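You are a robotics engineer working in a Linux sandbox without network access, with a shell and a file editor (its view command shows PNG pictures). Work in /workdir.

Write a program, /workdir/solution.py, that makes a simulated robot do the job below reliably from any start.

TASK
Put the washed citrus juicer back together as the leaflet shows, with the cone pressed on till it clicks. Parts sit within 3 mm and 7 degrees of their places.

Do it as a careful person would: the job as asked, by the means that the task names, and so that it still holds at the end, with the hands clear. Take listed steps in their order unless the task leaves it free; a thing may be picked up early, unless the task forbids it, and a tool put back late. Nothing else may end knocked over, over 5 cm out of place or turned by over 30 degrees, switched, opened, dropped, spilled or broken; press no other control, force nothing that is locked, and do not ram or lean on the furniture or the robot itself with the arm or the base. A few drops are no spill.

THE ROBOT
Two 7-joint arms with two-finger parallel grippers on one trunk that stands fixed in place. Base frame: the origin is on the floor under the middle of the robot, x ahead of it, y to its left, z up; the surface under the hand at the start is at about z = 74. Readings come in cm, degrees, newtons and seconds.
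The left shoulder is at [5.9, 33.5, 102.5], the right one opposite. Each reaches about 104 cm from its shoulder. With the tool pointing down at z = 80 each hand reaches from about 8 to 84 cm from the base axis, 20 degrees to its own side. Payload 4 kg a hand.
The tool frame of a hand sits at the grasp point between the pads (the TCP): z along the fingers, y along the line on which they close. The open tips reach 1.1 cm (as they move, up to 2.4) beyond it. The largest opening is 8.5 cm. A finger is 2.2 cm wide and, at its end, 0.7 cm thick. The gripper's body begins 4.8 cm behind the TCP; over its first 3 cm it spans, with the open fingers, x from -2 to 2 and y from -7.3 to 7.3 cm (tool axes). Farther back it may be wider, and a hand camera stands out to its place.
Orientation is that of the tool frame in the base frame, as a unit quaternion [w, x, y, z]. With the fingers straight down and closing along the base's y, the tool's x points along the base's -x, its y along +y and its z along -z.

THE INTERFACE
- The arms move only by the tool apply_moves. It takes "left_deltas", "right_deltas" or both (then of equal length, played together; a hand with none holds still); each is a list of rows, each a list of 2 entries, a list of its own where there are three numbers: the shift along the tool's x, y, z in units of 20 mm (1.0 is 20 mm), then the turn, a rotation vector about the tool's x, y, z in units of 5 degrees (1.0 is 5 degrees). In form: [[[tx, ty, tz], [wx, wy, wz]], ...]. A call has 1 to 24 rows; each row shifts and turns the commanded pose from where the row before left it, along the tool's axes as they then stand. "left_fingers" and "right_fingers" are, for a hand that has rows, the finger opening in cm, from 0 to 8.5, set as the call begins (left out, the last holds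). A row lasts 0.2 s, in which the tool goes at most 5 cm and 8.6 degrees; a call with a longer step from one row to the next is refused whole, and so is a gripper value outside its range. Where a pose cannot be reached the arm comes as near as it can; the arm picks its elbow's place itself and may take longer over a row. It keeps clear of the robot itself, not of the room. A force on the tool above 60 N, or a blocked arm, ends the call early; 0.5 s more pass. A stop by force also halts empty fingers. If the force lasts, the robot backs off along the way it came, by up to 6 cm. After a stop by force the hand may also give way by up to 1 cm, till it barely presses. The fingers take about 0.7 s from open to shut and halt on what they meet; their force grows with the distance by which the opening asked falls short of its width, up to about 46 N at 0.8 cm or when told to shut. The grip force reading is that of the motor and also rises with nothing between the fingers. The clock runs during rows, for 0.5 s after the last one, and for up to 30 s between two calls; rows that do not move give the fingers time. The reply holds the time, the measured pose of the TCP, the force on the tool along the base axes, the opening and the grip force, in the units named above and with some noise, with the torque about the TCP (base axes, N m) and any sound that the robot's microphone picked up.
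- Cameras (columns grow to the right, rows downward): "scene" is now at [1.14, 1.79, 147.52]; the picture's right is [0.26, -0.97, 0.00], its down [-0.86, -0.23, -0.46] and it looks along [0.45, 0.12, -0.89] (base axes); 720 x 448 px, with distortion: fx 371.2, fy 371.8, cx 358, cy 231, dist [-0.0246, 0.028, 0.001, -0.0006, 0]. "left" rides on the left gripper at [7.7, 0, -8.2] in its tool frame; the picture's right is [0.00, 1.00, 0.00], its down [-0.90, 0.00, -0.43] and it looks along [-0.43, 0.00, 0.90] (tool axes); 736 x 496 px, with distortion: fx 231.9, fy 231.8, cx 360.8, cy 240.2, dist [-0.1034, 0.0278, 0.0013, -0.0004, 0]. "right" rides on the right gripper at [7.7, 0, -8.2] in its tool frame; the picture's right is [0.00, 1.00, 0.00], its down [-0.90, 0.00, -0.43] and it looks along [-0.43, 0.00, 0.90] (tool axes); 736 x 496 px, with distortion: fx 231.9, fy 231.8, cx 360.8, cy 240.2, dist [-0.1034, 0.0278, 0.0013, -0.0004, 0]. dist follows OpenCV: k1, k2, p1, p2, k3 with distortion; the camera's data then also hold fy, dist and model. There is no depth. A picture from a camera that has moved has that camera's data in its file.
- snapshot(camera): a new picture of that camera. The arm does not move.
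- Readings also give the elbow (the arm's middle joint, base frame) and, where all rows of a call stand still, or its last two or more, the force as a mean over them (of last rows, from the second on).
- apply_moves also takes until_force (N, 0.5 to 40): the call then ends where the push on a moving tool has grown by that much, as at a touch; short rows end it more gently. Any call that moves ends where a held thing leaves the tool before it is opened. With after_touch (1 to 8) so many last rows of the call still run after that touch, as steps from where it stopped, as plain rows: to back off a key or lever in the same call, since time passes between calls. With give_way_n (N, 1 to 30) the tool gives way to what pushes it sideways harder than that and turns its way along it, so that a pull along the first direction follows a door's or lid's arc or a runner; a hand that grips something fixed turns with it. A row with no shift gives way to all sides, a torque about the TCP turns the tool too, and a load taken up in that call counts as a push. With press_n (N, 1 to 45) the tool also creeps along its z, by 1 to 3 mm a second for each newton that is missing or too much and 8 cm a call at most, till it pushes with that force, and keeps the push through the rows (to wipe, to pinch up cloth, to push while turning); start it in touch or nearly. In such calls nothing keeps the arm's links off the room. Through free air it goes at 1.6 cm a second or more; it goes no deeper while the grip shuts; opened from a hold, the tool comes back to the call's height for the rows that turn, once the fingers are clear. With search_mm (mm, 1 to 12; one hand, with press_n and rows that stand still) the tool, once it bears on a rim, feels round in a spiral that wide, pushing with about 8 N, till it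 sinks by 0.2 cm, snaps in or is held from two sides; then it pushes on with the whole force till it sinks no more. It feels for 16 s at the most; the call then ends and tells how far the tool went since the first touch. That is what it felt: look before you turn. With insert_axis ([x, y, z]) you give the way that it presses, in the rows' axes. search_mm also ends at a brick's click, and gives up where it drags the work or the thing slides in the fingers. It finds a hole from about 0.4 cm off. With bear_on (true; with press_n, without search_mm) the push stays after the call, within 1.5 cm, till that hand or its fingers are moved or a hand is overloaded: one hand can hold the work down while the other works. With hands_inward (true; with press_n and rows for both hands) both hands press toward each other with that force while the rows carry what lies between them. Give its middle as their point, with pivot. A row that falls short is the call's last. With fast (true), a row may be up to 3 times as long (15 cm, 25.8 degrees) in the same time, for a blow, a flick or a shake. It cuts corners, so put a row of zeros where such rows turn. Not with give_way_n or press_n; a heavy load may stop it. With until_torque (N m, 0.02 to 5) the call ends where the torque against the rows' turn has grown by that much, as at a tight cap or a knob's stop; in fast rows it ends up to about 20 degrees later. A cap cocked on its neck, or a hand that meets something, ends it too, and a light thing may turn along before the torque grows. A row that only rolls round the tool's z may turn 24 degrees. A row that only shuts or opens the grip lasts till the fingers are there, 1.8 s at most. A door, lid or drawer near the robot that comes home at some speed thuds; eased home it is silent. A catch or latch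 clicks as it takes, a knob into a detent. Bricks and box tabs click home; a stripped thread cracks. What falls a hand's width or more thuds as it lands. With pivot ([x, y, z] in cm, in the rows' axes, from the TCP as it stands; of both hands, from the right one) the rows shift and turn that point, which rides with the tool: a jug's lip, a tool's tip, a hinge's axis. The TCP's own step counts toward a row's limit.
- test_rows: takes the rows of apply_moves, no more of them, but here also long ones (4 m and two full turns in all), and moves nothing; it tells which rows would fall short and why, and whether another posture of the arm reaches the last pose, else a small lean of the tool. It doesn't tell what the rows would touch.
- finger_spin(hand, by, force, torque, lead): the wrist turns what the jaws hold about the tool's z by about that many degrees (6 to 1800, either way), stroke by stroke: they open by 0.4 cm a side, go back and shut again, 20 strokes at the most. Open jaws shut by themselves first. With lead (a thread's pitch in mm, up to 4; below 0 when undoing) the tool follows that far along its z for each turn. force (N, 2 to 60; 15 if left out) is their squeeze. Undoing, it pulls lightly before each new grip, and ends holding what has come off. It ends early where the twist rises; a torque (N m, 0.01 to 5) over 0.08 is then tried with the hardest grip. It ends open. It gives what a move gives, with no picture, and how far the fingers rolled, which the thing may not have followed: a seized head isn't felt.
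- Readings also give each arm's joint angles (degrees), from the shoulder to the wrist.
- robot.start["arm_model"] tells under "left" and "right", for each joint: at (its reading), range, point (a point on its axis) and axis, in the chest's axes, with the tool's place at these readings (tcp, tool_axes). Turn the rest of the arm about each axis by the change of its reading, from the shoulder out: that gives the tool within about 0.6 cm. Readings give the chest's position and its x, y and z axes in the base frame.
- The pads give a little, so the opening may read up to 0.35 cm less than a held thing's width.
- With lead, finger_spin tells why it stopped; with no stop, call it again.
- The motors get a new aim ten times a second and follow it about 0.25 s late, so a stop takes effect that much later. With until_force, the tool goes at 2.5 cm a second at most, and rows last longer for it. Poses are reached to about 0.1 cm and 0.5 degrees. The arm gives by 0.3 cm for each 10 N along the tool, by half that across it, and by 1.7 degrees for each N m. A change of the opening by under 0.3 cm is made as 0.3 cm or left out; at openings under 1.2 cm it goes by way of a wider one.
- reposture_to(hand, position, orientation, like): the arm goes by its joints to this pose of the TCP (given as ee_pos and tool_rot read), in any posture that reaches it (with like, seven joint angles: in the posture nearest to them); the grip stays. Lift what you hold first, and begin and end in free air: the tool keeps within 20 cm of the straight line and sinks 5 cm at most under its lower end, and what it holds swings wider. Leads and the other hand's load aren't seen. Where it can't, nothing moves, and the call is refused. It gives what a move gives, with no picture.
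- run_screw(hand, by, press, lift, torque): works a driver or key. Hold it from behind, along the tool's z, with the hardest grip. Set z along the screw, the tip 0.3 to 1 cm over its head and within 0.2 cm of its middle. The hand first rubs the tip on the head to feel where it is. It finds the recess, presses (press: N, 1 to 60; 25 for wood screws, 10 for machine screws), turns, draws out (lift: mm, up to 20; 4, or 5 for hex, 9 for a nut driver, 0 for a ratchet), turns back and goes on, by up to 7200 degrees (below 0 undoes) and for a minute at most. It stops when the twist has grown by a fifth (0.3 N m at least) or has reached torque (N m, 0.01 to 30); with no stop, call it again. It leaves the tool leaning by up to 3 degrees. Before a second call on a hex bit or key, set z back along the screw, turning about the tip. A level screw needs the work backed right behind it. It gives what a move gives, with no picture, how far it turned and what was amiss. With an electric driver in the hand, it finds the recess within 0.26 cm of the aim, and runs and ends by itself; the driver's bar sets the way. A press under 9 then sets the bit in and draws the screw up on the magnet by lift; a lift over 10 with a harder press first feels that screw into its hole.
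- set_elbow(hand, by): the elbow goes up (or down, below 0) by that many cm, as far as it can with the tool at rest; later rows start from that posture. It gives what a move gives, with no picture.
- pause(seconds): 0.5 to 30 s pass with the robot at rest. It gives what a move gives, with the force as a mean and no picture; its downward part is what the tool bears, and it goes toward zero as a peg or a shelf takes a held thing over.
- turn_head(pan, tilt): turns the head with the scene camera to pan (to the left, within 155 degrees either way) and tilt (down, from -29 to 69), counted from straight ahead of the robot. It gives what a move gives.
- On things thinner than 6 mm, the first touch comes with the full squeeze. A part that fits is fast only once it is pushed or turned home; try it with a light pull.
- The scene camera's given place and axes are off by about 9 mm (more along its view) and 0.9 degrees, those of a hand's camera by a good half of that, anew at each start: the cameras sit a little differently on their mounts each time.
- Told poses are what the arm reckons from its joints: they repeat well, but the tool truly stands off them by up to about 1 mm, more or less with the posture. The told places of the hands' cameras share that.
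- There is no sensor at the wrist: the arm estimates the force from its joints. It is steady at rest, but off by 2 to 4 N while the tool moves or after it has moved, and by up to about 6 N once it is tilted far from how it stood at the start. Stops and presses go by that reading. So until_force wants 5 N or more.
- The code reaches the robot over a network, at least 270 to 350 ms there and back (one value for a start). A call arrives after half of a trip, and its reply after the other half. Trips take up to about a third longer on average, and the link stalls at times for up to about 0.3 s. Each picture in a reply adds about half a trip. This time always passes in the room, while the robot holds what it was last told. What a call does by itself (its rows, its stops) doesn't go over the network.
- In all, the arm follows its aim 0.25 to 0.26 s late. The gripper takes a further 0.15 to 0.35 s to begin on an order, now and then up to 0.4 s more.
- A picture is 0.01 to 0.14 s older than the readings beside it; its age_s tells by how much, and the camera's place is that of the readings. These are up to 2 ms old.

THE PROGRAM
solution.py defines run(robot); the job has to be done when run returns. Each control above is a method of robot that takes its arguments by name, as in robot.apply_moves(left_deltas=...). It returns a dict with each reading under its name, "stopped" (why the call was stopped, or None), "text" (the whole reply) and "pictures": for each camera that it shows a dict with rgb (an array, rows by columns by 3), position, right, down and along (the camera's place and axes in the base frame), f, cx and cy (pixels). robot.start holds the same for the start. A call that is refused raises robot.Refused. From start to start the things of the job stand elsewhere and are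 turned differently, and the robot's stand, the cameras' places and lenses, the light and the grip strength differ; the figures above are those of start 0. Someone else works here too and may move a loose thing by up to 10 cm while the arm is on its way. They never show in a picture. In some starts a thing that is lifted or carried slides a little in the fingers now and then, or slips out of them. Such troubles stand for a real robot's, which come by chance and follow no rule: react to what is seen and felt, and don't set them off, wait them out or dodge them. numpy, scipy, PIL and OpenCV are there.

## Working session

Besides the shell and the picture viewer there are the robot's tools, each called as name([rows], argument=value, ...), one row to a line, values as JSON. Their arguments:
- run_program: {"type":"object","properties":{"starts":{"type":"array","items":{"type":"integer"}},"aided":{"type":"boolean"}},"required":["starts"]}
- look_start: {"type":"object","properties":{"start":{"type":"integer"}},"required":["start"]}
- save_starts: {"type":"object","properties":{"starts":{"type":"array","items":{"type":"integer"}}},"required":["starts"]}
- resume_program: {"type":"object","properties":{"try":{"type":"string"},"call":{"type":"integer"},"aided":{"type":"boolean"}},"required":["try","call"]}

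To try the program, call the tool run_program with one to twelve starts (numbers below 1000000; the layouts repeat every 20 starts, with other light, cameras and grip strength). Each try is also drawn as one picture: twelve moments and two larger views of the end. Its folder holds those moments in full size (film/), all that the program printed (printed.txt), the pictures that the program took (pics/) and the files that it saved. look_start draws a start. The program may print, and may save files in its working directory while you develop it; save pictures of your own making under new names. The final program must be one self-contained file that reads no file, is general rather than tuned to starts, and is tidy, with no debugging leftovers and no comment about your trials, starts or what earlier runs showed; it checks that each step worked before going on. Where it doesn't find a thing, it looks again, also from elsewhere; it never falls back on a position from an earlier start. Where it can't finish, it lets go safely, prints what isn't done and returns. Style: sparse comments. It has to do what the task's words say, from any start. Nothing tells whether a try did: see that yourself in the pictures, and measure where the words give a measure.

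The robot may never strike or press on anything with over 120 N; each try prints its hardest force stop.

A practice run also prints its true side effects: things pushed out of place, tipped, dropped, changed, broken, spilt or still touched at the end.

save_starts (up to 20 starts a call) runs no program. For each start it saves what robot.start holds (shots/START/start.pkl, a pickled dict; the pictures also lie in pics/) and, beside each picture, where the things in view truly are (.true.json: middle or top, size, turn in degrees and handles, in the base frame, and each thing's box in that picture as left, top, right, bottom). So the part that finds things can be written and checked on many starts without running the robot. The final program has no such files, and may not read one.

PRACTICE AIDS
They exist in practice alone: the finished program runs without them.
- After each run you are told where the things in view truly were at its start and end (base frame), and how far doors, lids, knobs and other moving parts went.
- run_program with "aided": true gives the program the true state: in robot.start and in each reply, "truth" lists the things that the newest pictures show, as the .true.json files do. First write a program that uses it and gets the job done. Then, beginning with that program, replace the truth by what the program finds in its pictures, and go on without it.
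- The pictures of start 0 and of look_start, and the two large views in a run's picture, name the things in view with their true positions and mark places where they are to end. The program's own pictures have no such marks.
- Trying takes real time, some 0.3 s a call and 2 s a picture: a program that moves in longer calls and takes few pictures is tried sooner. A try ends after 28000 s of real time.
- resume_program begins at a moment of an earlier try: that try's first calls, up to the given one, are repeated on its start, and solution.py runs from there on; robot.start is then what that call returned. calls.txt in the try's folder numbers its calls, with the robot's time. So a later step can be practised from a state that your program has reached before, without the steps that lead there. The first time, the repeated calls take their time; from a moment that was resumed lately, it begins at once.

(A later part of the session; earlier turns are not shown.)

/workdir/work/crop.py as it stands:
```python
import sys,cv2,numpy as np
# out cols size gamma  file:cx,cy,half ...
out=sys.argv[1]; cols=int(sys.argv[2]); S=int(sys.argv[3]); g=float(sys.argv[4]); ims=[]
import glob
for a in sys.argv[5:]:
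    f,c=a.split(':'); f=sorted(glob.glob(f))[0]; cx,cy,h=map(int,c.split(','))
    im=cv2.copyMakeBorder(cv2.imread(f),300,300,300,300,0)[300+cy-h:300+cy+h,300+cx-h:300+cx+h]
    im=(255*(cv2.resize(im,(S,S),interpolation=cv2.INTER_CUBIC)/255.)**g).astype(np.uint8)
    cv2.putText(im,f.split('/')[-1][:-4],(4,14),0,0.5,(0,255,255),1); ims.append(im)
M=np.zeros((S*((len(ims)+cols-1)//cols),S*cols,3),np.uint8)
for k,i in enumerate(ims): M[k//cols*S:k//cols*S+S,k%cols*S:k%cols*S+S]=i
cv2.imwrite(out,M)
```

View /workdir/work/a.png

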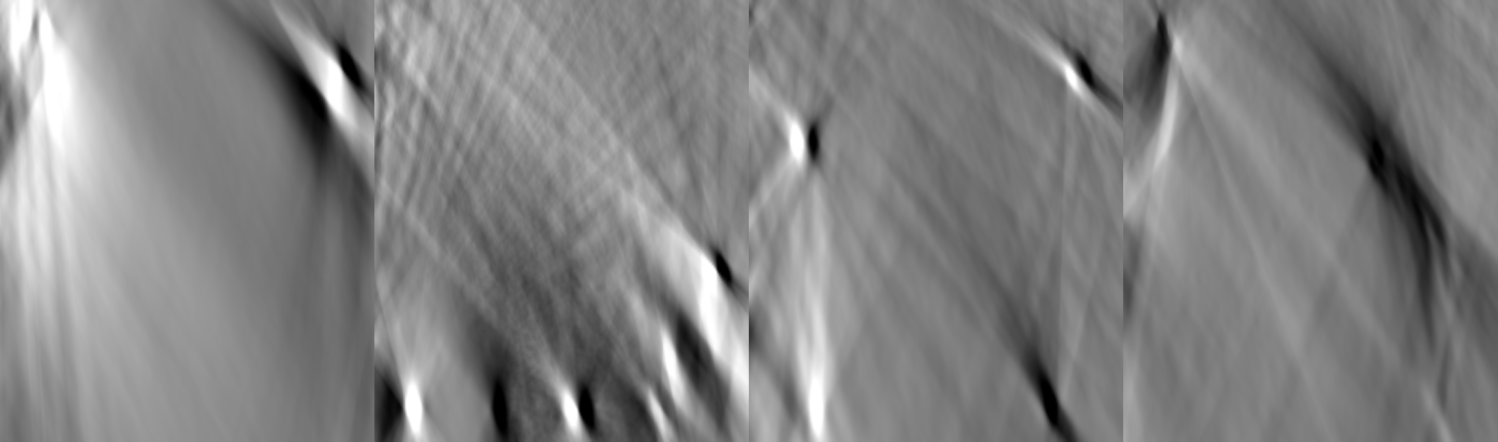

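```bash
cd /workdir; cat > work/lib1.py <<'E'
import numpy as np, cv2, pickle
from scipy.spatial.transform import Rotation as Rot
DOWN = np.diag([-1.0, 1.0, -1.0])
def Rz(d): return Rot.from_euler('z', d, degrees=True).as_matrix()
def Ry(d): return Rot.from_euler('y', d, degrees=True).as_matrix()
def Rx(d): return Rot.from_euler('x', d, degrees=True).as_matrix()
def qmat(q): return Rot.from_quat([q[1], q[2], q[3], q[0]]).as_matrix()
def quat(R):
    q = Rot.from_matrix(R).as_quat(); return [float(q[3]), float(q[0]), float(q[1]), float(q[2])]
Z = [[0.0, 0.0, 0.0], [0.0, 0.0, 0.0]]
def short(r, h='left'):
    return f"t {r['t']} p {r[h+'_ee_pos']} F {r[h+'_wrist_force']} M {r[h+'_moment']} op {r[h+'_opening']} gf {r[h+'_grasp_force']} j7 {r[h+'_joint angles'][6]}" + (f" STOP {r['stopped'][:70]}" if r['stopped'] else '') + ''.join(f' | {k}: {v}' for k, v in r.items() if not k.startswith(('left', 'right', 'chest', 'head', 'stopped')) and k not in ('t', 'text', 'truth', 'pictures', 'stopped'))
class Bot:
    def __init__(s, robot):
        s.r = robot; s.last = robot.start; s.n = 0; s.T = {}
        s.cmd = {h: s.pose(h) for h in ('left', 'right')}; s.upd(robot.start)
    def upd(s, r):
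        for t in r.get('truth') or []: s.T[t['name']] = t
    def tr(s, name):
        return [t for k, t in s.T.items() if name in k][0]
    def ts(s, *names):
        return ' ; '.join(f"{n} {s.tr(n)['centre']} yaw {s.tr(n)['yaw']} tilt {s.tr(n)['tilt']} z {s.tr(n)['foot_top_z']}" for n in names)
    def pose(s, h='left'):
        return np.array(s.last[h + '_ee_pos'], float), qmat(s.last[h + '_tool_rot'])
    def rows(s, p0, R0, p1, R1, step=4.0, turn=8.0):
        rv = Rot.from_matrix(R0.T @ R1).as_rotvec()
        n = max(1, int(np.ceil(max(np.linalg.norm(p1 - p0) / step, np.degrees(np.linalg.norm(rv)) / turn))))
        out = []; R = R0
        for i in range(n):
            out.append([list(map(float, R.T @ (p1 - p0) / n / 2)), list(map(float, np.degrees(rv) / n / 5))])
            R = R @ Rot.from_rotvec(rv / n).as_matrix()
        return out
    def call(s, rows, fingers=None, h='left', **kw):
        a = {h + '_deltas': rows}
        if fingers is not None: a[h + '_fingers'] = fingers
        s.last = s.r.apply_moves(**a, **kw); s.upd(s.last)
        if s.last['stopped'] or 'press_n' in kw: s.cmd[h] = s.pose(h)
        return s.last
    def go(s, p, R=None, fingers=None, step=4.0, h='left', turn=8.0, **kw):
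        p0, R0 = s.cmd[h]
        R = R0 if R is None else R
        p = np.array(p, float)
        rows = s.rows(p0, R0, p, R, step, turn)
        s.cmd[h] = (p, R)
        for i in range(0, len(rows), 24):
            r = s.call(rows[i:i + 24], fingers, h, **kw)
            if r['stopped']: break
        if np.linalg.norm(s.pose(h)[0] - p) > 0.3 and not r['stopped']: print('   short by', np.round(s.pose(h)[0] - p, 2))
        return r
    def snap(s, cam='left', tag=''):
        r = s.r.snapshot(camera=cam); s.upd(r)
        pic = r['pictures'][cam]
        s.n += 1
        d = {k: v for k, v in r.items() if k != 'pictures'}
        pickle.dump(dict(pic=pic, r=d, cam=cam, last={k: v for k, v in s.last.items() if k != 'pictures'}), open(f'snap_{s.n:02d}_{tag}.pkl', 'wb'))
        cv2.imwrite(f'snap_{s.n:02d}_{tag}.png', np.ascontiguousarray(pic['rgb'][..., ::-1]))
        return r
E
cat > work/e5.py <<'E'
def xy(b, name):
    t = b.tr(name); c = np.array(t['centre'][:2])
    if name == 'jug':
        c = c - 1.45 * np.array([np.cos(np.radians(t['yaw'])), np.sin(np.radians(t['yaw']))])
    return c
def over(b, name, z, R, fingers=None, off=(0, 0)):
    for i in range(3):
        c = xy(b, name)
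        b.go(np.r_[c + off, z], R, fingers); b.snap('left', name)
        if np.linalg.norm(xy(b, name) - c) < 0.3: break
        print('MOVED', name, c, xy(b, name))
    return xy(b, name)
def run(robot):
    b = Bot(robot)
    b.go([30, -45, 108], h='right')
    R = Rz(90) @ DOWN
    b.go([40, 25, 100], R)
    c = over(b, 'drive', 86, R, 4.0)
    b.go(np.r_[c, 80.5]); print('grip', short(b.call([Z], 0.0)))
    b.go(np.r_[c, 92], step=2); b.snap('left', 'held'); print(b.ts('drive', 'motor'))
    yaw = 90 + (b.tr('motor')['yaw'] - b.tr('drive')['yaw'] + 30) % 60 - 30
    R = Rz(yaw) @ DOWN
    over(b, 'motor', 92, R)
    c = over(b, 'motor', 88.6, R); print(b.ts('drive', 'motor'))
    print('ins', short(b.go(np.r_[c, 85.5], until_force=8, step=0.5))); b.snap('left', 'ins'); print(b.ts('drive', 'motor'))
    print('press', short(b.call([Z] * 5, press_n=12))); b.snap('left', 'ins'); print(b.ts('drive', 'motor'))
    b.call([Z], 4.5); b.go(np.r_[c, 95]); b.snap('left', 'done'); print(b.ts('drive', 'motor'))
    # jug
    R = Rz(90) @ DOWN
    over(b, 'jug', 95, R)
    c = over(b, 'jug', 85, R)
    b.go(np.r_[c, 79.8]); print('grip', short(b.call([Z], 0.0))); b.snap('left', 'held')
    b.go(np.r_[c, 97], step=2); b.snap('left', 'held'); print(b.ts('jug'), short(b.last))
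    c = over(b, 'motor', 97, R)
    b.go(np.r_[c, 89], until_force=8, step=1); b.snap('left', 'mid'); print(b.ts('jug'), short(b.last))
    print('ins', short(b.go(np.r_[c, 85], until_force=8, step=0.5))); b.snap('left', 'ins'); print(b.ts('jug', 'motor'))
    b.call([Z], 4.5); b.go(np.r_[c, 97]); b.snap('left', 'done'); print(b.ts('jug', 'drive', 'motor'))
    # strainer
    off = R[:2, 1] * 6.85
    over(b, 'strainer', 97, R, 2.5, off)
    c = over(b, 'strainer', 83, R, 2.5, off)
    print('touch', short(b.go(np.r_[c + off, 78.4], until_force=6, step=0.5)))
    print('grip', short(b.call([Z], 0.0))); b.snap('left', 'held'); print(b.ts('strainer'))
    b.go(np.r_[c + off, 95.5], step=2); b.snap('left', 'held'); print(b.ts('strainer'), short(b.last))
    c = over(b, 'motor', 95.5, R, None, off)
    print('ins', short(b.go(np.r_[c + off, 88], until_force=6, step=0.5))); b.snap('left', 'ins'); print(b.ts('strainer', 'jug', 'motor'))
    b.call([Z], 2.0); b.go(np.r_[c + off, 97]); b.snap('left', 'done'); print(b.ts('strainer', 'jug', 'drive', 'motor'))
    # cone
    over(b, 'cone', 97, R, 7.5)
    c = over(b, 'cone', 84, R)
    b.go(np.r_[c, 76.5]); print('grip', short(b.call([Z], 0.0)))
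    b.go(np.r_[c, 94], step=2); b.snap('left', 'held'); print(b.ts('cone'), short(b.last))
    c = over(b, 'motor', 94, R)
    print('ins', short(b.go(np.r_[c, 87], until_force=8, step=0.5))); b.snap('left', 'ins'); print(b.ts('cone', 'strainer', 'motor'))
    for f in (12, 20, 30, 42):
        print('press', f, short(b.call([Z] * 10, press_n=f))); b.snap('left', 'ins'); print(b.ts('cone'))
    b.call([Z], 7.0); b.go(np.r_[c, 103]); b.snap('left', 'done'); print(b.ts('cone', 'strainer', 'jug', 'drive', 'motor'))
    # cover
    over(b, 'cover', 103, R, 5)
    c = over(b, 'cover', 87, R)
    b.go(np.r_[c, 82.4]); print('grip', short(b.call([Z], 0.0)))
    b.go(np.r_[c, 102], step=2); b.snap('left', 'held'); print(b.ts('cover'), short(b.last))
    c = over(b, 'motor', 102, R)
    print('ins', short(b.go(np.r_[c, 93], until_force=6, step=0.5))); b.snap('left', 'ins'); print(b.ts('cover', 'strainer', 'motor'))
    b.call([Z], 5.0); b.go(np.r_[c, 105]); b.snap('left', 'done'); print(b.ts('cover', 'cone', 'strainer', 'jug', 'drive', 'motor'))
E
cat work/lib1.py work/e5.py > solution.py
```

```text
(no output)
```

run_program(starts=[0], aided=true)

```text
start 0: the program ran to its end; ended at 157 s after 94 calls; force stops 0; side effects: none; picture: runs/007_start0/film.png
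truly, at the start (base frame, cm): juicer motor base middle [46.3, 17.5, 77.9], turned -95.0 degrees; drive spindle middle [30.4, 25.8, 78.8], turned -85.0 degrees; juice jug middle [38.9, -18.1, 77.4], turned -88.0 degrees; pulp strainer middle [43.0, 37.1, 75.5], turned 1.0 degrees; dust cover middle [54.5, -0.4, 77.8], turned 89.0 degrees; reamer cone middle [45.4, 51.1, 76.6], turned 75.0 degrees; spindle holder middle [30.4, 25.8, 75.0], turned -85.0 degrees; leaflet middle [79.0, 18.2, 87.3], turned -90.0 degrees; ice pack middle [39.5, -36.5, 75.1], turned -90.0 degrees; short divider middle [52.3, -45.0, 77.4], turned -90.0 degrees; dressing pot middle [40.5, -46.0, 76.0], turned -90.0 degrees; long divider middle [56.4, -45.0, 77.4], turned -90.0 degrees; peg rack middle [54.5, -45.0, 75.5], turned -90.0 degrees
truly, at the end (base frame, cm): juicer motor base middle [46.3, 17.5, 77.9], turned -95.0 degrees; drive spindle middle [46.4, 17.5, 84.6], turned -94.0 degrees; juice jug middle [46.5, 16.2, 83.6], turned -87.0 degrees; pulp strainer middle [43.4, 37.1, 75.5], turned 0.0 degrees; dust cover middle [46.6, 18.3, 90.6], turned 85.0 degrees; reamer cone middle [46.4, 17.5, 89.3], turned 73.0 degrees; dressing pot middle [40.5, -46.0, 76.0], turned -90.0 degrees; spindle holder middle [30.4, 25.8, 75.0], turned -85.0 degrees; ice pack middle [39.5, -36.5, 75.1], turned -90.0 degrees; short divider middle [52.3, -45.0, 77.4], turned -90.0 degrees; leaflet middle [79.0, 18.2, 87.3], turned -90.0 degrees; long divider middle [56.4, -45.0, 77.4], turned -90.0 degrees; peg rack middle [54.5, -45.0, 75.5], turned -90.0 degrees; lunch box middle [49.5, -65.5, 77.0], turned -90.0 degrees
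7 j7 111.5
   short by [ 0.04  0.07 -0.33]
ins t 111.1 p [46.34, 17.59, 89.21] F [1.5, 0.9, 0.6] M [-0.02, 0.17, 0.17] op 5.6 gf 45.4 j7 61.7 STOP stopped in row 11 (left hand): the force on the tool changed by as muc
cone [46.4, 17.5, 89.4] yaw 75.0 tilt 0 z [86.8, 92.0] ; strainer [43.4, 37.1, 75.5] yaw 0.0 tilt 0 z [74.0, 77.0] ; motor [46.3, 17.5, 77.9] yaw -95.0 tilt 0 z [74.0, 81.8]
press 12 t 114.5 p [46.38, 17.56, 89.18] F [-0.1, 2.6, 11.8] M [0.01, 0.31, 0.16] op 5.6 gf 45.8 j7 61.5
cone [46.4, 17.4, 89.4] yaw 75.0 tilt 0 z [86.8, 92.0]
press 20 t 117.9 p [46.44, 17.51, 89.17] F [-1.0, 2.0, 19.0] M [0.06, 0.42, 0.1] op 5.6 gf 45.4 j7 61.6
cone [46.5, 17.3, 89.4] yaw 75.0 tilt 1 z [86.7, 92.0]
press 30 t 121.5 p [46.51, 17.34, 88.37] F [-2.8, 0.4, 26.0] M [-0.02, 0.39, 0.08] op 5.6 gf 46.2 j7 61.4 | heard: snap
cone [46.5, 17.1, 89.3] yaw 74.0 tilt 3 z [86.5, 92.0]
press 42 t 124.9 p [46.51, 17.37, 87.0] F [-6.2, 1.3, 42.4] M [-0.02, 0.6, 0.06] op 5.56 gf 43.5 j7 61.1
cone [46.5, 17.2, 89.3] yaw 73.0 tilt 2 z [86.5, 92.0]
   short by [-0.05  0.1  -2.21]
cone [46.4, 17.5, 89.3] yaw 73.0 tilt 0 z [86.7, 91.9] ; strainer [43.4, 37.1, 75.5] yaw 0.0 tilt 0 z [74.0, 77.0] ; jug [46.5, 16.2, 83.6] yaw -87.0 tilt 0 z [80.2, 87.0] ; drive [46.4, 17.5, 84.6] yaw -94.0 tilt 0 z [80.2, 89.0] ; motor [46.3, 17.5, 77.9] yaw -95.0 tilt 0 z [74.0, 81.8]
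   short by [-0.05  0.22 -2.3 ]
   short by [-0.19  0.28 -2.24]
   short by [ 0.08 -0.01 -0.9 ]
grip t 141.1 p [54.66, -0.42, 81.86] F [2.0, 1.0, 3.1] M [-0.17, 0.38, -0.11] op 2.37 gf 46.0 j7 47.7 STOP stopped in row 1 (left hand): the held thing left the tool; the comman
cover [54.5, -0.7, 97.5] yaw 89.0 tilt 1 z [93.5, 101.4] t 144.2 p [54.47, -0.37, 101.94] F [0.7, -1.1, -0.9] M [0.11, 0.09, -0.04] op 2.41 gf 46.1 j7 50.0
ins t 151.3 p [46.35, 17.52, 95.23] F [1.4, -0.5, -0.5] M [-0.01, 0.18, 0.06] op 2.37 gf 45.8 j7 62.6 STOP stopped in row 16 (left hand): the force on the tool changed by as muc
cover [46.4, 17.2, 90.9] yaw 85.0 tilt 0 z [87.0, 94.7] ; strainer [43.4, 37.1, 75.5] yaw 0.0 tilt 0 z [74.0, 77.0] ; motor [46.3, 17.5, 77.9] yaw -95.0 tilt 0 z [74.0, 81.8]
cover [46.6, 18.3, 90.6] yaw 85.0 tilt 19 z [84.6, 96.6] ; cone [46.4, 17.5, 89.3] yaw 73.0 tilt 0 z [86.7, 91.9] ; strainer [43.4, 37.1, 75.5] yaw 0.0 tilt 0 z [74.0, 77.0] ; jug [46.5, 16.2, 83.6] yaw -87.0 tilt 0 z [80.2, 87.0] ; drive [46.4, 17.5, 84.6] yaw -94.0 tilt 0 z [80.2, 89.0] ; motor [46.3, 17.5, 77.9] yaw -95.0 tilt 0 z [74.0, 81.8]
```

```bash
cd /workdir; D=$(ls -d runs/*_start0 | tail -1); head -32 $D/printed.txt | cut -c1-260
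```

```text
grip t 13.8 p [30.36, 25.74, 80.45] F [1.2, 1.4, -1.8] M [-0.22, 0.22, 0.01] op 1.68 gf 46.2 j7 62.0
drive [30.4, 25.8, 90.4] yaw -85.0 tilt 0 z [86.0, 94.8] ; motor [46.3, 17.5, 77.9] yaw -95.0 tilt 0 z [74.0, 81.8]
drive [46.3, 17.5, 87.0] yaw -95.0 tilt 0 z [82.6, 91.4] ; motor [46.3, 17.5, 77.9] yaw -95.0 tilt 0 z [74.0, 81.8]
ins t 23.1 p [46.32, 17.48, 85.54] F [1.2, -1.6, -0.5] M [0.25, 0.14, 0.17] op 1.68 gf 45.5 j7 68.8
drive [46.3, 17.5, 84.6] yaw -88.0 tilt 0 z [80.2, 89.0] ; motor [46.3, 17.5, 77.9] yaw -95.0 tilt 0 z [74.0, 81.8]
press t 25.5 p [46.33, 17.47, 85.54] F [-1.4, -0.2, 11.9] M [0.31, 0.35, 0.17] op 1.68 gf 45.5 j7 68.8
drive [46.3, 17.5, 84.6] yaw -89.0 tilt 0 z [80.2, 89.0] ; motor [46.3, 17.5, 77.9] yaw -95.0 tilt 0 z [74.0, 81.8]
   short by [-0.02  0.03 -0.54]
drive [46.3, 17.5, 84.6] yaw -89.0 tilt 0 z [80.2, 89.0] ; motor [46.3, 17.5, 77.9] yaw -95.0 tilt 0 z [74.0, 81.8]
   short by [ 0.06  0.13 -0.53]
   short by [-0.03 -0.01 -0.52]
MOVED jug [ 38.84939573 -16.6508833 ] [ 44.87469401 -21.55022084]
   short by [-0.05  0.04 -0.52]
   short by [ 0.01 -0.01 -0.47]
grip t 42.4 p [44.84, -21.54, 79.32] F [1.4, 0.4, 1.2] M [-0.09, 0.18, -0.12] op 3.0 gf 46.0 j7 29.4
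   short by [ 0.02 -0.01 -0.46]
jug [45.0, -23.0, 94.6] yaw -89.0 tilt 0 z [91.2, 98.0] t 45.7 p [44.89, -21.56, 96.54] F [1.2, -0.4, -2.7] M [-0.03, 0.12, -0.13] op 3.0 gf 45.9 j7 32.1
   short by [-0.04  0.02 -0.5 ]
   short by [ 0.    0.   -0.53]
jug [46.3, 16.0, 86.5] yaw -89.0 tilt 0 z [83.1, 90.0] t 54.0 p [46.3, 17.5, 88.47] F [2.2, -0.9, -1.5] M [0.09, 0.31, 0.07] op 3.0 gf 45.8 j7 60.0
ins t 57.1 p [46.32, 17.56, 85.65] F [0.1, 0.7, -0.3] M [-0.26, -0.03, 0.02] op 3.0 gf 46.3 j7 60.3 STOP stopped in row 8 (left hand): the force on the tool changed by as much
jug [46.4, 16.1, 83.6] yaw -89.0 tilt 0 z [80.2, 87.0] ; motor [46.3, 17.5, 77.9] yaw -95.0 tilt 0 z [74.0, 81.8]
jug [46.3, 16.1, 83.6] yaw -89.0 tilt 0 z [80.2, 87.0] ; drive [46.3, 17.5, 84.6] yaw -89.0 tilt 0 z [80.2, 89.0] ; motor [46.3, 17.5, 77.9] yaw -95.0 tilt 0 z [74.0, 81.8]
touch t 70.9 p [36.03, 37.1, 78.45] F [0.2, -0.7, -0.1] M [0.05, -0.02, 0.09] op 2.56 gf 0.0 j7 89.9
grip t 72.8 p [36.05, 37.1, 78.46] F [0.5, -0.7, -0.3] M [0.06, -0.01, 0.07] op 0.4 gf 41.5 j7 89.9
strainer [42.8, 37.2, 75.5] yaw 1.0 tilt 0 z [74.0, 77.0]
strainer [43.4, 37.1, 75.7] yaw 0.0 tilt 0 z [74.1, 77.2] t 76.1 p [36.1, 37.07, 95.62] F [-0.9, -0.8, 0.0] M [0.19, -0.17, -0.11] op 0.4 gf 0.3 j7 96.0
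ins t 87.0 p [39.16, 19.56, 89.32] F [0.9, -0.5, 4.9] M [0.02, 0.14, -0.03] op 0.0 gf 32.7 j7 59.7 STOP stopped in row 10 (left hand): the force on the tool changed by as muc
strainer [43.4, 37.1, 75.5] yaw 0.0 tilt 0 z [74.0, 77.0] ; jug [46.4, 16.2, 83.6] yaw -87.0 tilt 0 z [80.2, 87.0] ; motor [46.3, 17.5, 77.9] yaw -95.0 tilt 0 z [74.0, 81.8]
strainer [43.4, 37.1, 75.5] yaw 0.0 tilt 0 z [74.0, 77.0] ; jug [46.5, 16.2, 83.6] yaw -87.0 tilt 0 z [80.2, 87.0] ; drive [46.3, 17.5, 84.6] yaw -89.0 tilt 0 z [80.2, 89.0] ; motor [46.3, 17.5, 77.9] yaw -95.0 tilt 0 z [74.0, 81.8]
grip t 101.7 p [45.3, 51.18, 76.38] F [2.5, -1.0, 0.6] M [0.18, 0.3, 0.02] op 5.6 gf 45.7 j7 108.6
cone [45.3, 51.0, 94.0] yaw 75.0 tilt 0 z [91.4, 96.6] t 104.4 p [45.29, 51.11, 93.82] F [1.2, -1.3, -1.4] M [0.18, 0.07, -0.09] op 5.6 gf 45.7 j7 111.5
```

```bash
cd /workdir; D=runs/007_start0; ls $D | grep png | tr '\n' ' '; sed -n 44,56p $D/calls.txt; python3 work/crop.py work/a.png 4 380 0.7 $D/snap_04*.png:360,240,110 $D/snap_05*.png:360,240,110 $D/snap_07*.png:360,200,110 $D/snap_13*.png:360,270,200 $D/snap_15*.png:360,270,200 $D/snap_17*.png:360,200,150 $D/snap_20*.png:300,260,200 $D/snap_21*.png:300,260,200 $D/snap_28*.png:360,270,200 $D/snap_33*.png:360,270,200  $D/snap_37*.png:360,240,200 $D/snap_39*.png:360,240,200
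```

```text
film.png snap_01_drive.png snap_02_held.png snap_03_motor.png snap_04_motor.png snap_05_ins.png snap_06_ins.png snap_07_done.png snap_08_jug.png snap_09_jug.png snap_10_jug.png snap_11_held.png snap_12_held.png snap_13_motor.png snap_14_mid.png snap_15_ins.png snap_16_done.png snap_17_strainer.png snap_18_strainer.png snap_19_held.png snap_20_held.png snap_21_motor.png snap_22_ins.png snap_23_done.png snap_24_cone.png snap_25_cone.png snap_26_held.png snap_27_motor.png snap_28_ins.png snap_29_ins.png snap_30_ins.png snap_31_ins.png snap_32_ins.png snap_33_done.png snap_34_cover.png snap_35_cover.png snap_36_held.png snap_37_motor.png snap_38_ins.png snap_39_done.png 44 70.9 s apply_moves
45 72.8 s apply_moves
46 73.2 s snapshot
47 76.1 s apply_moves
48 76.4 s snapshot
49 77.6 s apply_moves
50 78.0 s snapshot
51 83.8 s apply_moves
52 87.0 s apply_moves
53 87.5 s snapshot
54 89.5 s apply_moves
55 90.8 s apply_moves
56 91.2 s snapshot
```

View /workdir/work/a.png

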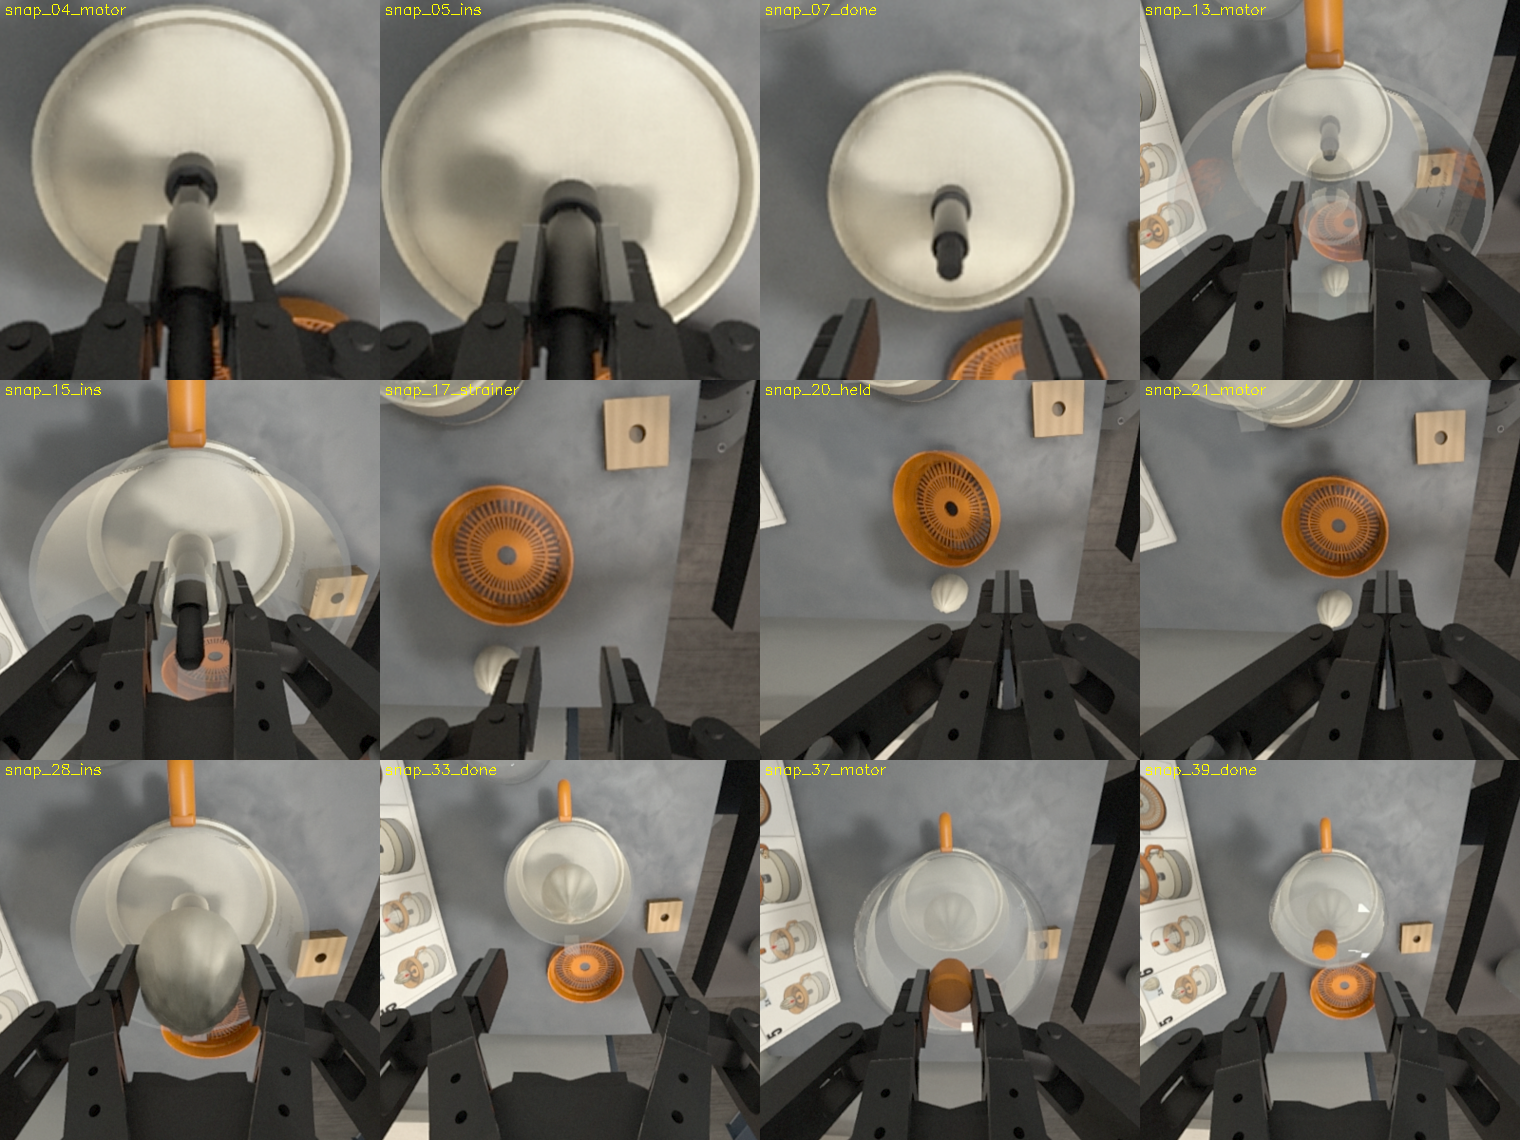

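```bash
cd /workdir; cat > work/e6.py <<'E'
def run(robot):
    b = Bot(robot)
    b.last = robot.pause(seconds=0.5); b.cmd['left'] = b.pose()
    p, R = b.pose()
    for z in (79, 81, 84, 88, 92, 95.5):
        b.go([p[0], p[1], z], step=2); b.snap('left', 'held'); print(short(b.last), b.ts('strainer'))
    b.last = robot.pause(seconds=3); b.snap('left', 'held'); print(short(b.last), b.ts('strainer'))
    c = np.array([46.3, 17.5]) + (p[:2] - np.array(b.tr('strainer')['centre'][:2]))
    b.go(np.r_[c, 95.5]); b.snap('left', 'held'); print(short(b.last), b.ts('strainer'))
    b.go(np.r_[c, 91.5]); b.snap('left', 'held'); print(short(b.last), b.ts('strainer'))
    print('ins', short(b.go(np.r_[c, 88], until_force=6, step=0.5))); b.snap('left', 'ins'); print(b.ts('strainer', 'jug', 'motor'))
    b.call([Z], 2.0); b.go(np.r_[c, 97]); b.snap('left', 'done'); print(b.ts('strainer', 'jug', 'drive', 'motor'))
E
cat work/lib1.py work/e6.py > solution.py
```

```text
(no output)
```

resume_program(try="runs/007_start0", call=45, aided=true)

```text
start 0: the program ran to its end; ended at 100 s after 24 calls; force stops 0; side effects: none; picture: runs/008_start0/film.png
truly, at the start (base frame, cm): juicer motor base middle [46.3, 17.5, 77.9], turned -95.0 degrees; drive spindle middle [30.4, 25.8, 78.8], turned -85.0 degrees; juice jug middle [38.9, -18.1, 77.4], turned -88.0 degrees; pulp strainer middle [43.0, 37.1, 75.5], turned 1.0 degrees; dust cover middle [54.5, -0.4, 77.8], turned 89.0 degrees; reamer cone middle [45.4, 51.1, 76.6], turned 75.0 degrees; spindle holder middle [30.4, 25.8, 75.0], turned -85.0 degrees; leaflet middle [79.0, 18.2, 87.3], turned -90.0 degrees; ice pack middle [39.5, -36.5, 75.1], turned -90.0 degrees; short divider middle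 [52.3, -45.0, 77.4], turned -90.0 degrees; dressing pot middle [40.5, -46.0, 76.0], turned -90.0 degrees; long divider middle [56.4, -45.0, 77.4], turned -90.0 degrees; peg rack middle [54.5, -45.0, 75.5], turned -90.0 degrees
truly, at the end (base frame, cm): juicer motor base middle [46.3, 17.5, 77.9], turned -95.0 degrees; drive spindle middle [46.3, 17.5, 84.6], turned -89.0 degrees; juice jug middle [46.4, 16.1, 83.6], turned -89.0 degrees; pulp strainer middle [42.8, 37.2, 75.5], turned 0.0 degrees; dust cover middle [54.5, -0.4, 77.8], turned 89.0 degrees; reamer cone middle [45.4, 51.1, 76.6], turned 75.0 degrees; spindle holder middle [30.4, 25.8, 75.0], turned -85.0 degrees; dressing pot middle [40.5, -46.0, 76.0], turned -90.0 degrees; ice pack middle [39.5, -36.5, 75.1], turned -90.0 degrees; short divider middle [52.3, -45.0, 77.4], turned -90.0 degrees; long divider middle [56.4, -45.0, 77.4], turned -90.0 degrees; leaflet middle [79.0, 18.2, 87.3], turned -90.0 degrees; peg rack middle [54.5, -45.0, 75.5], turned -90.0 degrees; lunch box middle [49.5, -65.5, 77.0], turned -90.0 degrees
t 75.2 p [36.1, 37.15, 79.01] F [-1.1, -0.5, -1.7] M [-0.03, -0.14, -0.11] op 0.4 gf 41.7 j7 90.1 strainer [42.9, 37.2, 76.0] yaw 1.0 tilt 0 z [74.4, 77.5]
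t 77.0 p [36.06, 37.12, 81.0] F [0.9, -1.0, -0.5] M [0.14, 0.05, -0.09] op 0.4 gf 42.0 j7 90.7 strainer [42.8, 37.2, 77.9] yaw 1.0 tilt 1 z [76.4, 79.5]
t 78.9 p [36.06, 37.15, 84.06] F [1.4, 0.3, -1.4] M [-0.02, 0.25, -0.17] op 0.4 gf 41.7 j7 91.9 strainer [42.8, 37.2, 81.0] yaw 1.0 tilt 1 z [79.4, 82.6]
t 80.8 p [36.01, 37.17, 88.04] F [1.8, -0.5, -0.2] M [0.03, 0.32, -0.12] op 0.4 gf 41.7 j7 93.6 strainer [42.8, 37.2, 85.0] yaw 1.0 tilt 1 z [83.4, 86.6]
t 82.8 p [36.03, 37.17, 92.07] F [0.8, -0.2, -0.4] M [-0.02, 0.1, -0.18] op 0.4 gf 41.9 j7 95.2 strainer [42.8, 37.2, 89.0] yaw 1.0 tilt 1 z [87.4, 90.6]
t 85.0 p [36.1, 37.15, 95.53] F [1.8, 0.9, 0.6] M [-0.21, 0.32, -0.1] op 0.0 gf 33.2 j7 96.2 STOP stopped in row 2 (left hand): the held thing left the tool; the comman | heard: thud strainer [42.8, 37.2, 75.5] yaw 0.0 tilt 0 z [74.0, 77.0]
t 89.5 p [36.09, 37.14, 95.51] F [1.8, 0.9, 0.5] M [-0.21, 0.32, -0.11] op 0.0 gf 32.6 j7 96.2 strainer [42.8, 37.2, 75.5] yaw 0.0 tilt 0 z [74.0, 77.0]
t 91.0 p [36.51, 34.59, 95.53] F [2.8, 1.2, -0.2] M [-0.19, 0.53, -0.01] op 0.0 gf 32.4 j7 90.5 STOP stopped in row 1 (left hand): the held thing left the tool; the comman strainer [42.8, 37.2, 75.5] yaw 0.0 tilt 0 z [74.0, 77.0]
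t 93.4 p [39.54, 17.35, 91.48] F [0.0, 1.0, 0.7] M [-0.24, 0.11, -0.1] op 0.0 gf 32.8 j7 56.5 strainer [42.8, 37.2, 75.5] yaw 0.0 tilt 0 z [74.0, 77.0]
ins t 96.3 p [39.5, 17.41, 89.37] F [0.5, 0.6, 1.3] M [-0.12, 0.14, 0.01] op 0.0 gf 32.0 j7 55.7 STOP stopped in row 7 (left hand): the force on the tool changed by as much
strainer [42.8, 37.2, 75.5] yaw 0.0 tilt 0 z [74.0, 77.0] ; jug [46.3, 16.1, 83.6] yaw -89.0 tilt 0 z [80.2, 87.0] ; motor [46.3, 17.5, 77.9] yaw -95.0 tilt 0 z [74.0, 81.8]
strainer [42.8, 37.2, 75.5] yaw 0.0 tilt 0 z [74.0, 77.0] ; jug [46.4, 16.1, 83.6] yaw -89.0 tilt 0 z [80.2, 87.0] ; drive [46.3, 17.5, 84.6] yaw -89.0 tilt 0 z [80.2, 89.0] ; motor [46.3, 17.5, 77.9] yaw -95.0 tilt 0 z [74.0, 81.8]
```

```bash
cd /workdir; sed -n 8,16p runs/007_start0/calls.txt | tr '\n' ';'; cat > work/e7.py <<'E'
def run(robot):
    b = Bot(robot)
    b.last = robot.pause(seconds=0.5); b.cmd['left'] = b.pose()
    p, R = b.pose(); print(p)
    def st(tag):
        b.snap('left', tag); t = b.tr('drive'); print(tag, short(b.last), 'ty', round(np.degrees(np.arctan2(-b.pose()[1][1,0], -b.pose()[1][0,0])),1), '|', t['centre'], t['yaw'], t['tilt'], t['foot_top_z'][0], b.tr('motor')['yaw'])
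    for z in (87.9, 87.5, 87.0, 86.6, 86.4):
        b.go([46.33, 17.52, z], step=0.5); st(f'z{z}')
    for a in (4, 8, 12, 16, 0, -8, -12, -16, 0):
        b.go([46.33, 17.52, 86.4], Rz(a) @ R, turn=2); st(f'a{a}')
    for z in (86.2, 86.0, 85.8, 85.6):
        b.go([46.33, 17.52, z], step=0.5); st(f'z{z}')
    b.call([Z], 3.0); st('open')
E
cat work/lib1.py work/e7.py > solution.py
```

```text
8 16.5 s snapshot;9 18.6 s apply_moves;10 18.9 s snapshot;11 20.2 s apply_moves;12 20.5 s snapshot;13 23.1 s apply_moves;14 23.4 s snapshot;15 25.5 s apply_moves;16 25.9 s snapshot;
```

resume_program(try="runs/007_start0", call=11, aided=true)

```text
start 0: the program ran to its end; ended at 59 s after 39 calls; force stops 0; side effects: none; picture: runs/009_start0/film.png
truly, at the start (base frame, cm): juicer motor base middle [46.3, 17.5, 77.9], turned -95.0 degrees; drive spindle middle [30.4, 25.8, 78.8], turned -85.0 degrees; juice jug middle [38.9, -18.1, 77.4], turned -88.0 degrees; pulp strainer middle [43.0, 37.1, 75.5], turned 1.0 degrees; dust cover middle [54.5, -0.4, 77.8], turned 89.0 degrees; reamer cone middle [45.4, 51.1, 76.6], turned 75.0 degrees; spindle holder middle [30.4, 25.8, 75.0], turned -85.0 degrees; leaflet middle [79.0, 18.2, 87.3], turned -90.0 degrees; ice pack middle [39.5, -36.5, 75.1], turned -90.0 degrees; short divider middle [52.3, -45.0, 77.4], turned -90.0 degrees; dressing pot middle [40.5, -46.0, 76.0], turned -90.0 degrees; long divider middle [56.4, -45.0, 77.4], turned -90.0 degrees; peg rack middle [54.5, -45.0, 75.5], turned -90.0 degrees
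truly, at the end (base frame, cm): juicer motor base middle [46.3, 17.5, 77.9], turned -95.0 degrees; drive spindle middle [46.3, 17.5, 84.6], turned -88.0 degrees; juice jug middle [38.9, -18.1, 77.4], turned -88.0 degrees; pulp strainer middle [43.0, 37.1, 75.5], turned 1.0 degrees; dust cover middle [54.5, -0.4, 77.8], turned 89.0 degrees; reamer cone middle [45.4, 51.1, 76.6], turned 75.0 degrees; spindle holder middle [30.4, 25.8, 75.0], turned -85.0 degrees; leaflet middle [79.0, 18.2, 87.3], turned -90.0 degrees; dressing pot middle [40.5, -46.0, 76.0], turned -90.0 degrees; ice pack middle [39.5, -36.5, 75.1], turned -90.0 degrees; short divider middle [52.3, -45.0, 77.4], turned -90.0 degrees; long divider middle [56.4, -45.0, 77.4], turned -90.0 degrees; peg rack middle [54.5, -45.0, 75.5], turned -90.0 degrees; lunch box middle [49.5, -65.5, 77.0], turned -90.0 degrees
.6] -89.0 0 80.2 -95.0
   short by [0.01 0.07 0.53]
a4 t 31.3 p [46.34, 17.59, 86.93] F [-1.2, 0.3, 11.1] M [0.25, 0.32, -0.28] op 1.68 gf 45.9 j7 66.4 ty 83.5 | [46.3, 17.5, 84.6] -88.0 0 80.2 -95.0
   short by [0.01 0.07 0.51]
a8 t 33.1 p [46.34, 17.59, 86.91] F [-1.1, 1.2, 12.4] M [0.2, 0.4, -0.24] op 1.68 gf 46.1 j7 63.4 ty 87.2 | [46.3, 17.5, 84.6] -88.0 0 80.2 -95.0
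   short by [-0.03  0.07  0.49]
a12 t 35.0 p [46.3, 17.59, 86.89] F [-1.6, 1.8, 11.6] M [-0.15, 0.3, -0.13] op 1.68 gf 46.3 j7 59.7 ty 91.8 | [46.3, 17.5, 84.6] -88.0 0 80.2 -95.0
   short by [-0.04  0.07  0.48]
a16 t 36.8 p [46.29, 17.59, 86.88] F [-0.6, 2.1, 11.5] M [-0.11, 0.44, -0.07] op 1.68 gf 45.1 j7 56.5 ty 95.7 | [46.3, 17.5, 84.6] -88.0 0 80.2 -95.0
   short by [-0.01  0.07  0.47]
a0 t 39.8 p [46.32, 17.59, 86.87] F [0.0, 2.4, 12.1] M [-0.23, 0.54, 0.28] op 1.68 gf 45.7 j7 69.2 ty 80.3 | [46.3, 17.5, 84.6] -102.0 0 80.2 -95.0
   short by [0.   0.04 0.44]
a-8 t 42.0 p [46.33, 17.56, 86.84] F [-1.8, 0.2, 10.7] M [-0.02, 0.32, 0.17] op 1.68 gf 45.8 j7 75.4 ty 72.5 | [46.3, 17.5, 84.6] -102.0 0 80.2 -95.0
   short by [0.02 0.02 0.43]
a-12 t 44.0 p [46.35, 17.54, 86.83] F [-0.7, 2.6, 9.8] M [-0.21, 0.32, 0.24] op 1.68 gf 46.4 j7 78.7 ty 68.4 | [46.3, 17.5, 84.6] -102.0 0 80.2 -95.0
   short by [0.02 0.02 0.42]
a-16 t 45.9 p [46.35, 17.54, 86.82] F [-1.3, 0.4, 10.5] M [0.04, 0.33, 0.2] op 1.68 gf 45.5 j7 81.9 ty 64.6 | [46.3, 17.5, 84.6] -102.0 0 80.2 -95.0
   short by [0.01 0.02 0.41]
a0 t 48.9 p [46.34, 17.54, 86.81] F [-1.8, 1.7, 10.8] M [-0.22, 0.16, -0.13] op 1.68 gf 45.3 j7 69.4 ty 79.6 | [46.3, 17.5, 84.6] -88.0 0 80.2 -95.0
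   short by [0.01 0.02 0.61]
z86.2 t 50.6 p [46.34, 17.54, 86.81] F [-2.2, 1.7, 13.0] M [0.01, 0.21, -0.11] op 1.68 gf 46.0 j7 69.4 ty 79.7 | [46.3, 17.5, 84.6] -88.0 0 80.2 -95.0
   short by [0.01 0.02 0.81]
z86.0 t 52.2 p [46.34, 17.54, 86.81] F [-3.3, 2.3, 17.0] M [-0.19, 0.22, -0.02] op 1.68 gf 45.4 j7 69.3 ty 79.7 | [46.3, 17.5, 84.6] -88.0 0 80.2 -95.0
   short by [0.01 0.02 1.01]
z85.8 t 53.9 p [46.34, 17.54, 86.81] F [-4.1, 2.7, 20.9] M [-0.15, 0.28, 0.0] op 1.68 gf 46.0 j7 69.3 ty 79.7 | [46.3, 17.5, 84.6] -88.0 0 80.2 -95.0
   short by [0.01 0.02 1.21]
z85.6 t 55.5 p [46.34, 17.54, 86.81] F [-5.1, 3.2, 24.9] M [-0.07, 0.32, -0.06] op 1.68 gf 45.8 j7 69.3 ty 79.7 | [46.3, 17.5, 84.6] -88.0 0 80.2 -95.0
open t 58.2 p [46.33, 17.54, 86.81] F [1.1, -0.1, 0.0] M [-0.12, 0.08, 0.02] op 3.04 gf 0.0 j7 69.2 ty 79.8 | [46.3, 17.5, 84.6] -88.0 0 80.2 -95.0
```

```bash
cd /workdir; D=$(ls -d runs/*_start0 | tail -1); head -3 $D/printed.txt | cut -c1-200
```

```text
[46.31 17.41 88.63]
z87.9 t 22.8 p [46.37, 17.57, 87.84] F [1.6, -0.6, -0.7] M [0.09, 0.19, 0.18] op 1.68 gf 45.5 j7 69.7 ty 80.2 | [46.4, 17.6, 86.2] -95.0 0 81.8 -95.0
z87.5 t 24.4 p [46.34, 17.52, 87.47] F [1.4, -2.3, 0.0] M [0.06, 0.33, 0.14] op 1.68 gf 46.0 j7 69.9 ty 80.1 | [46.4, 17.6, 85.8] -95.0 0 81.4 -95.0
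```

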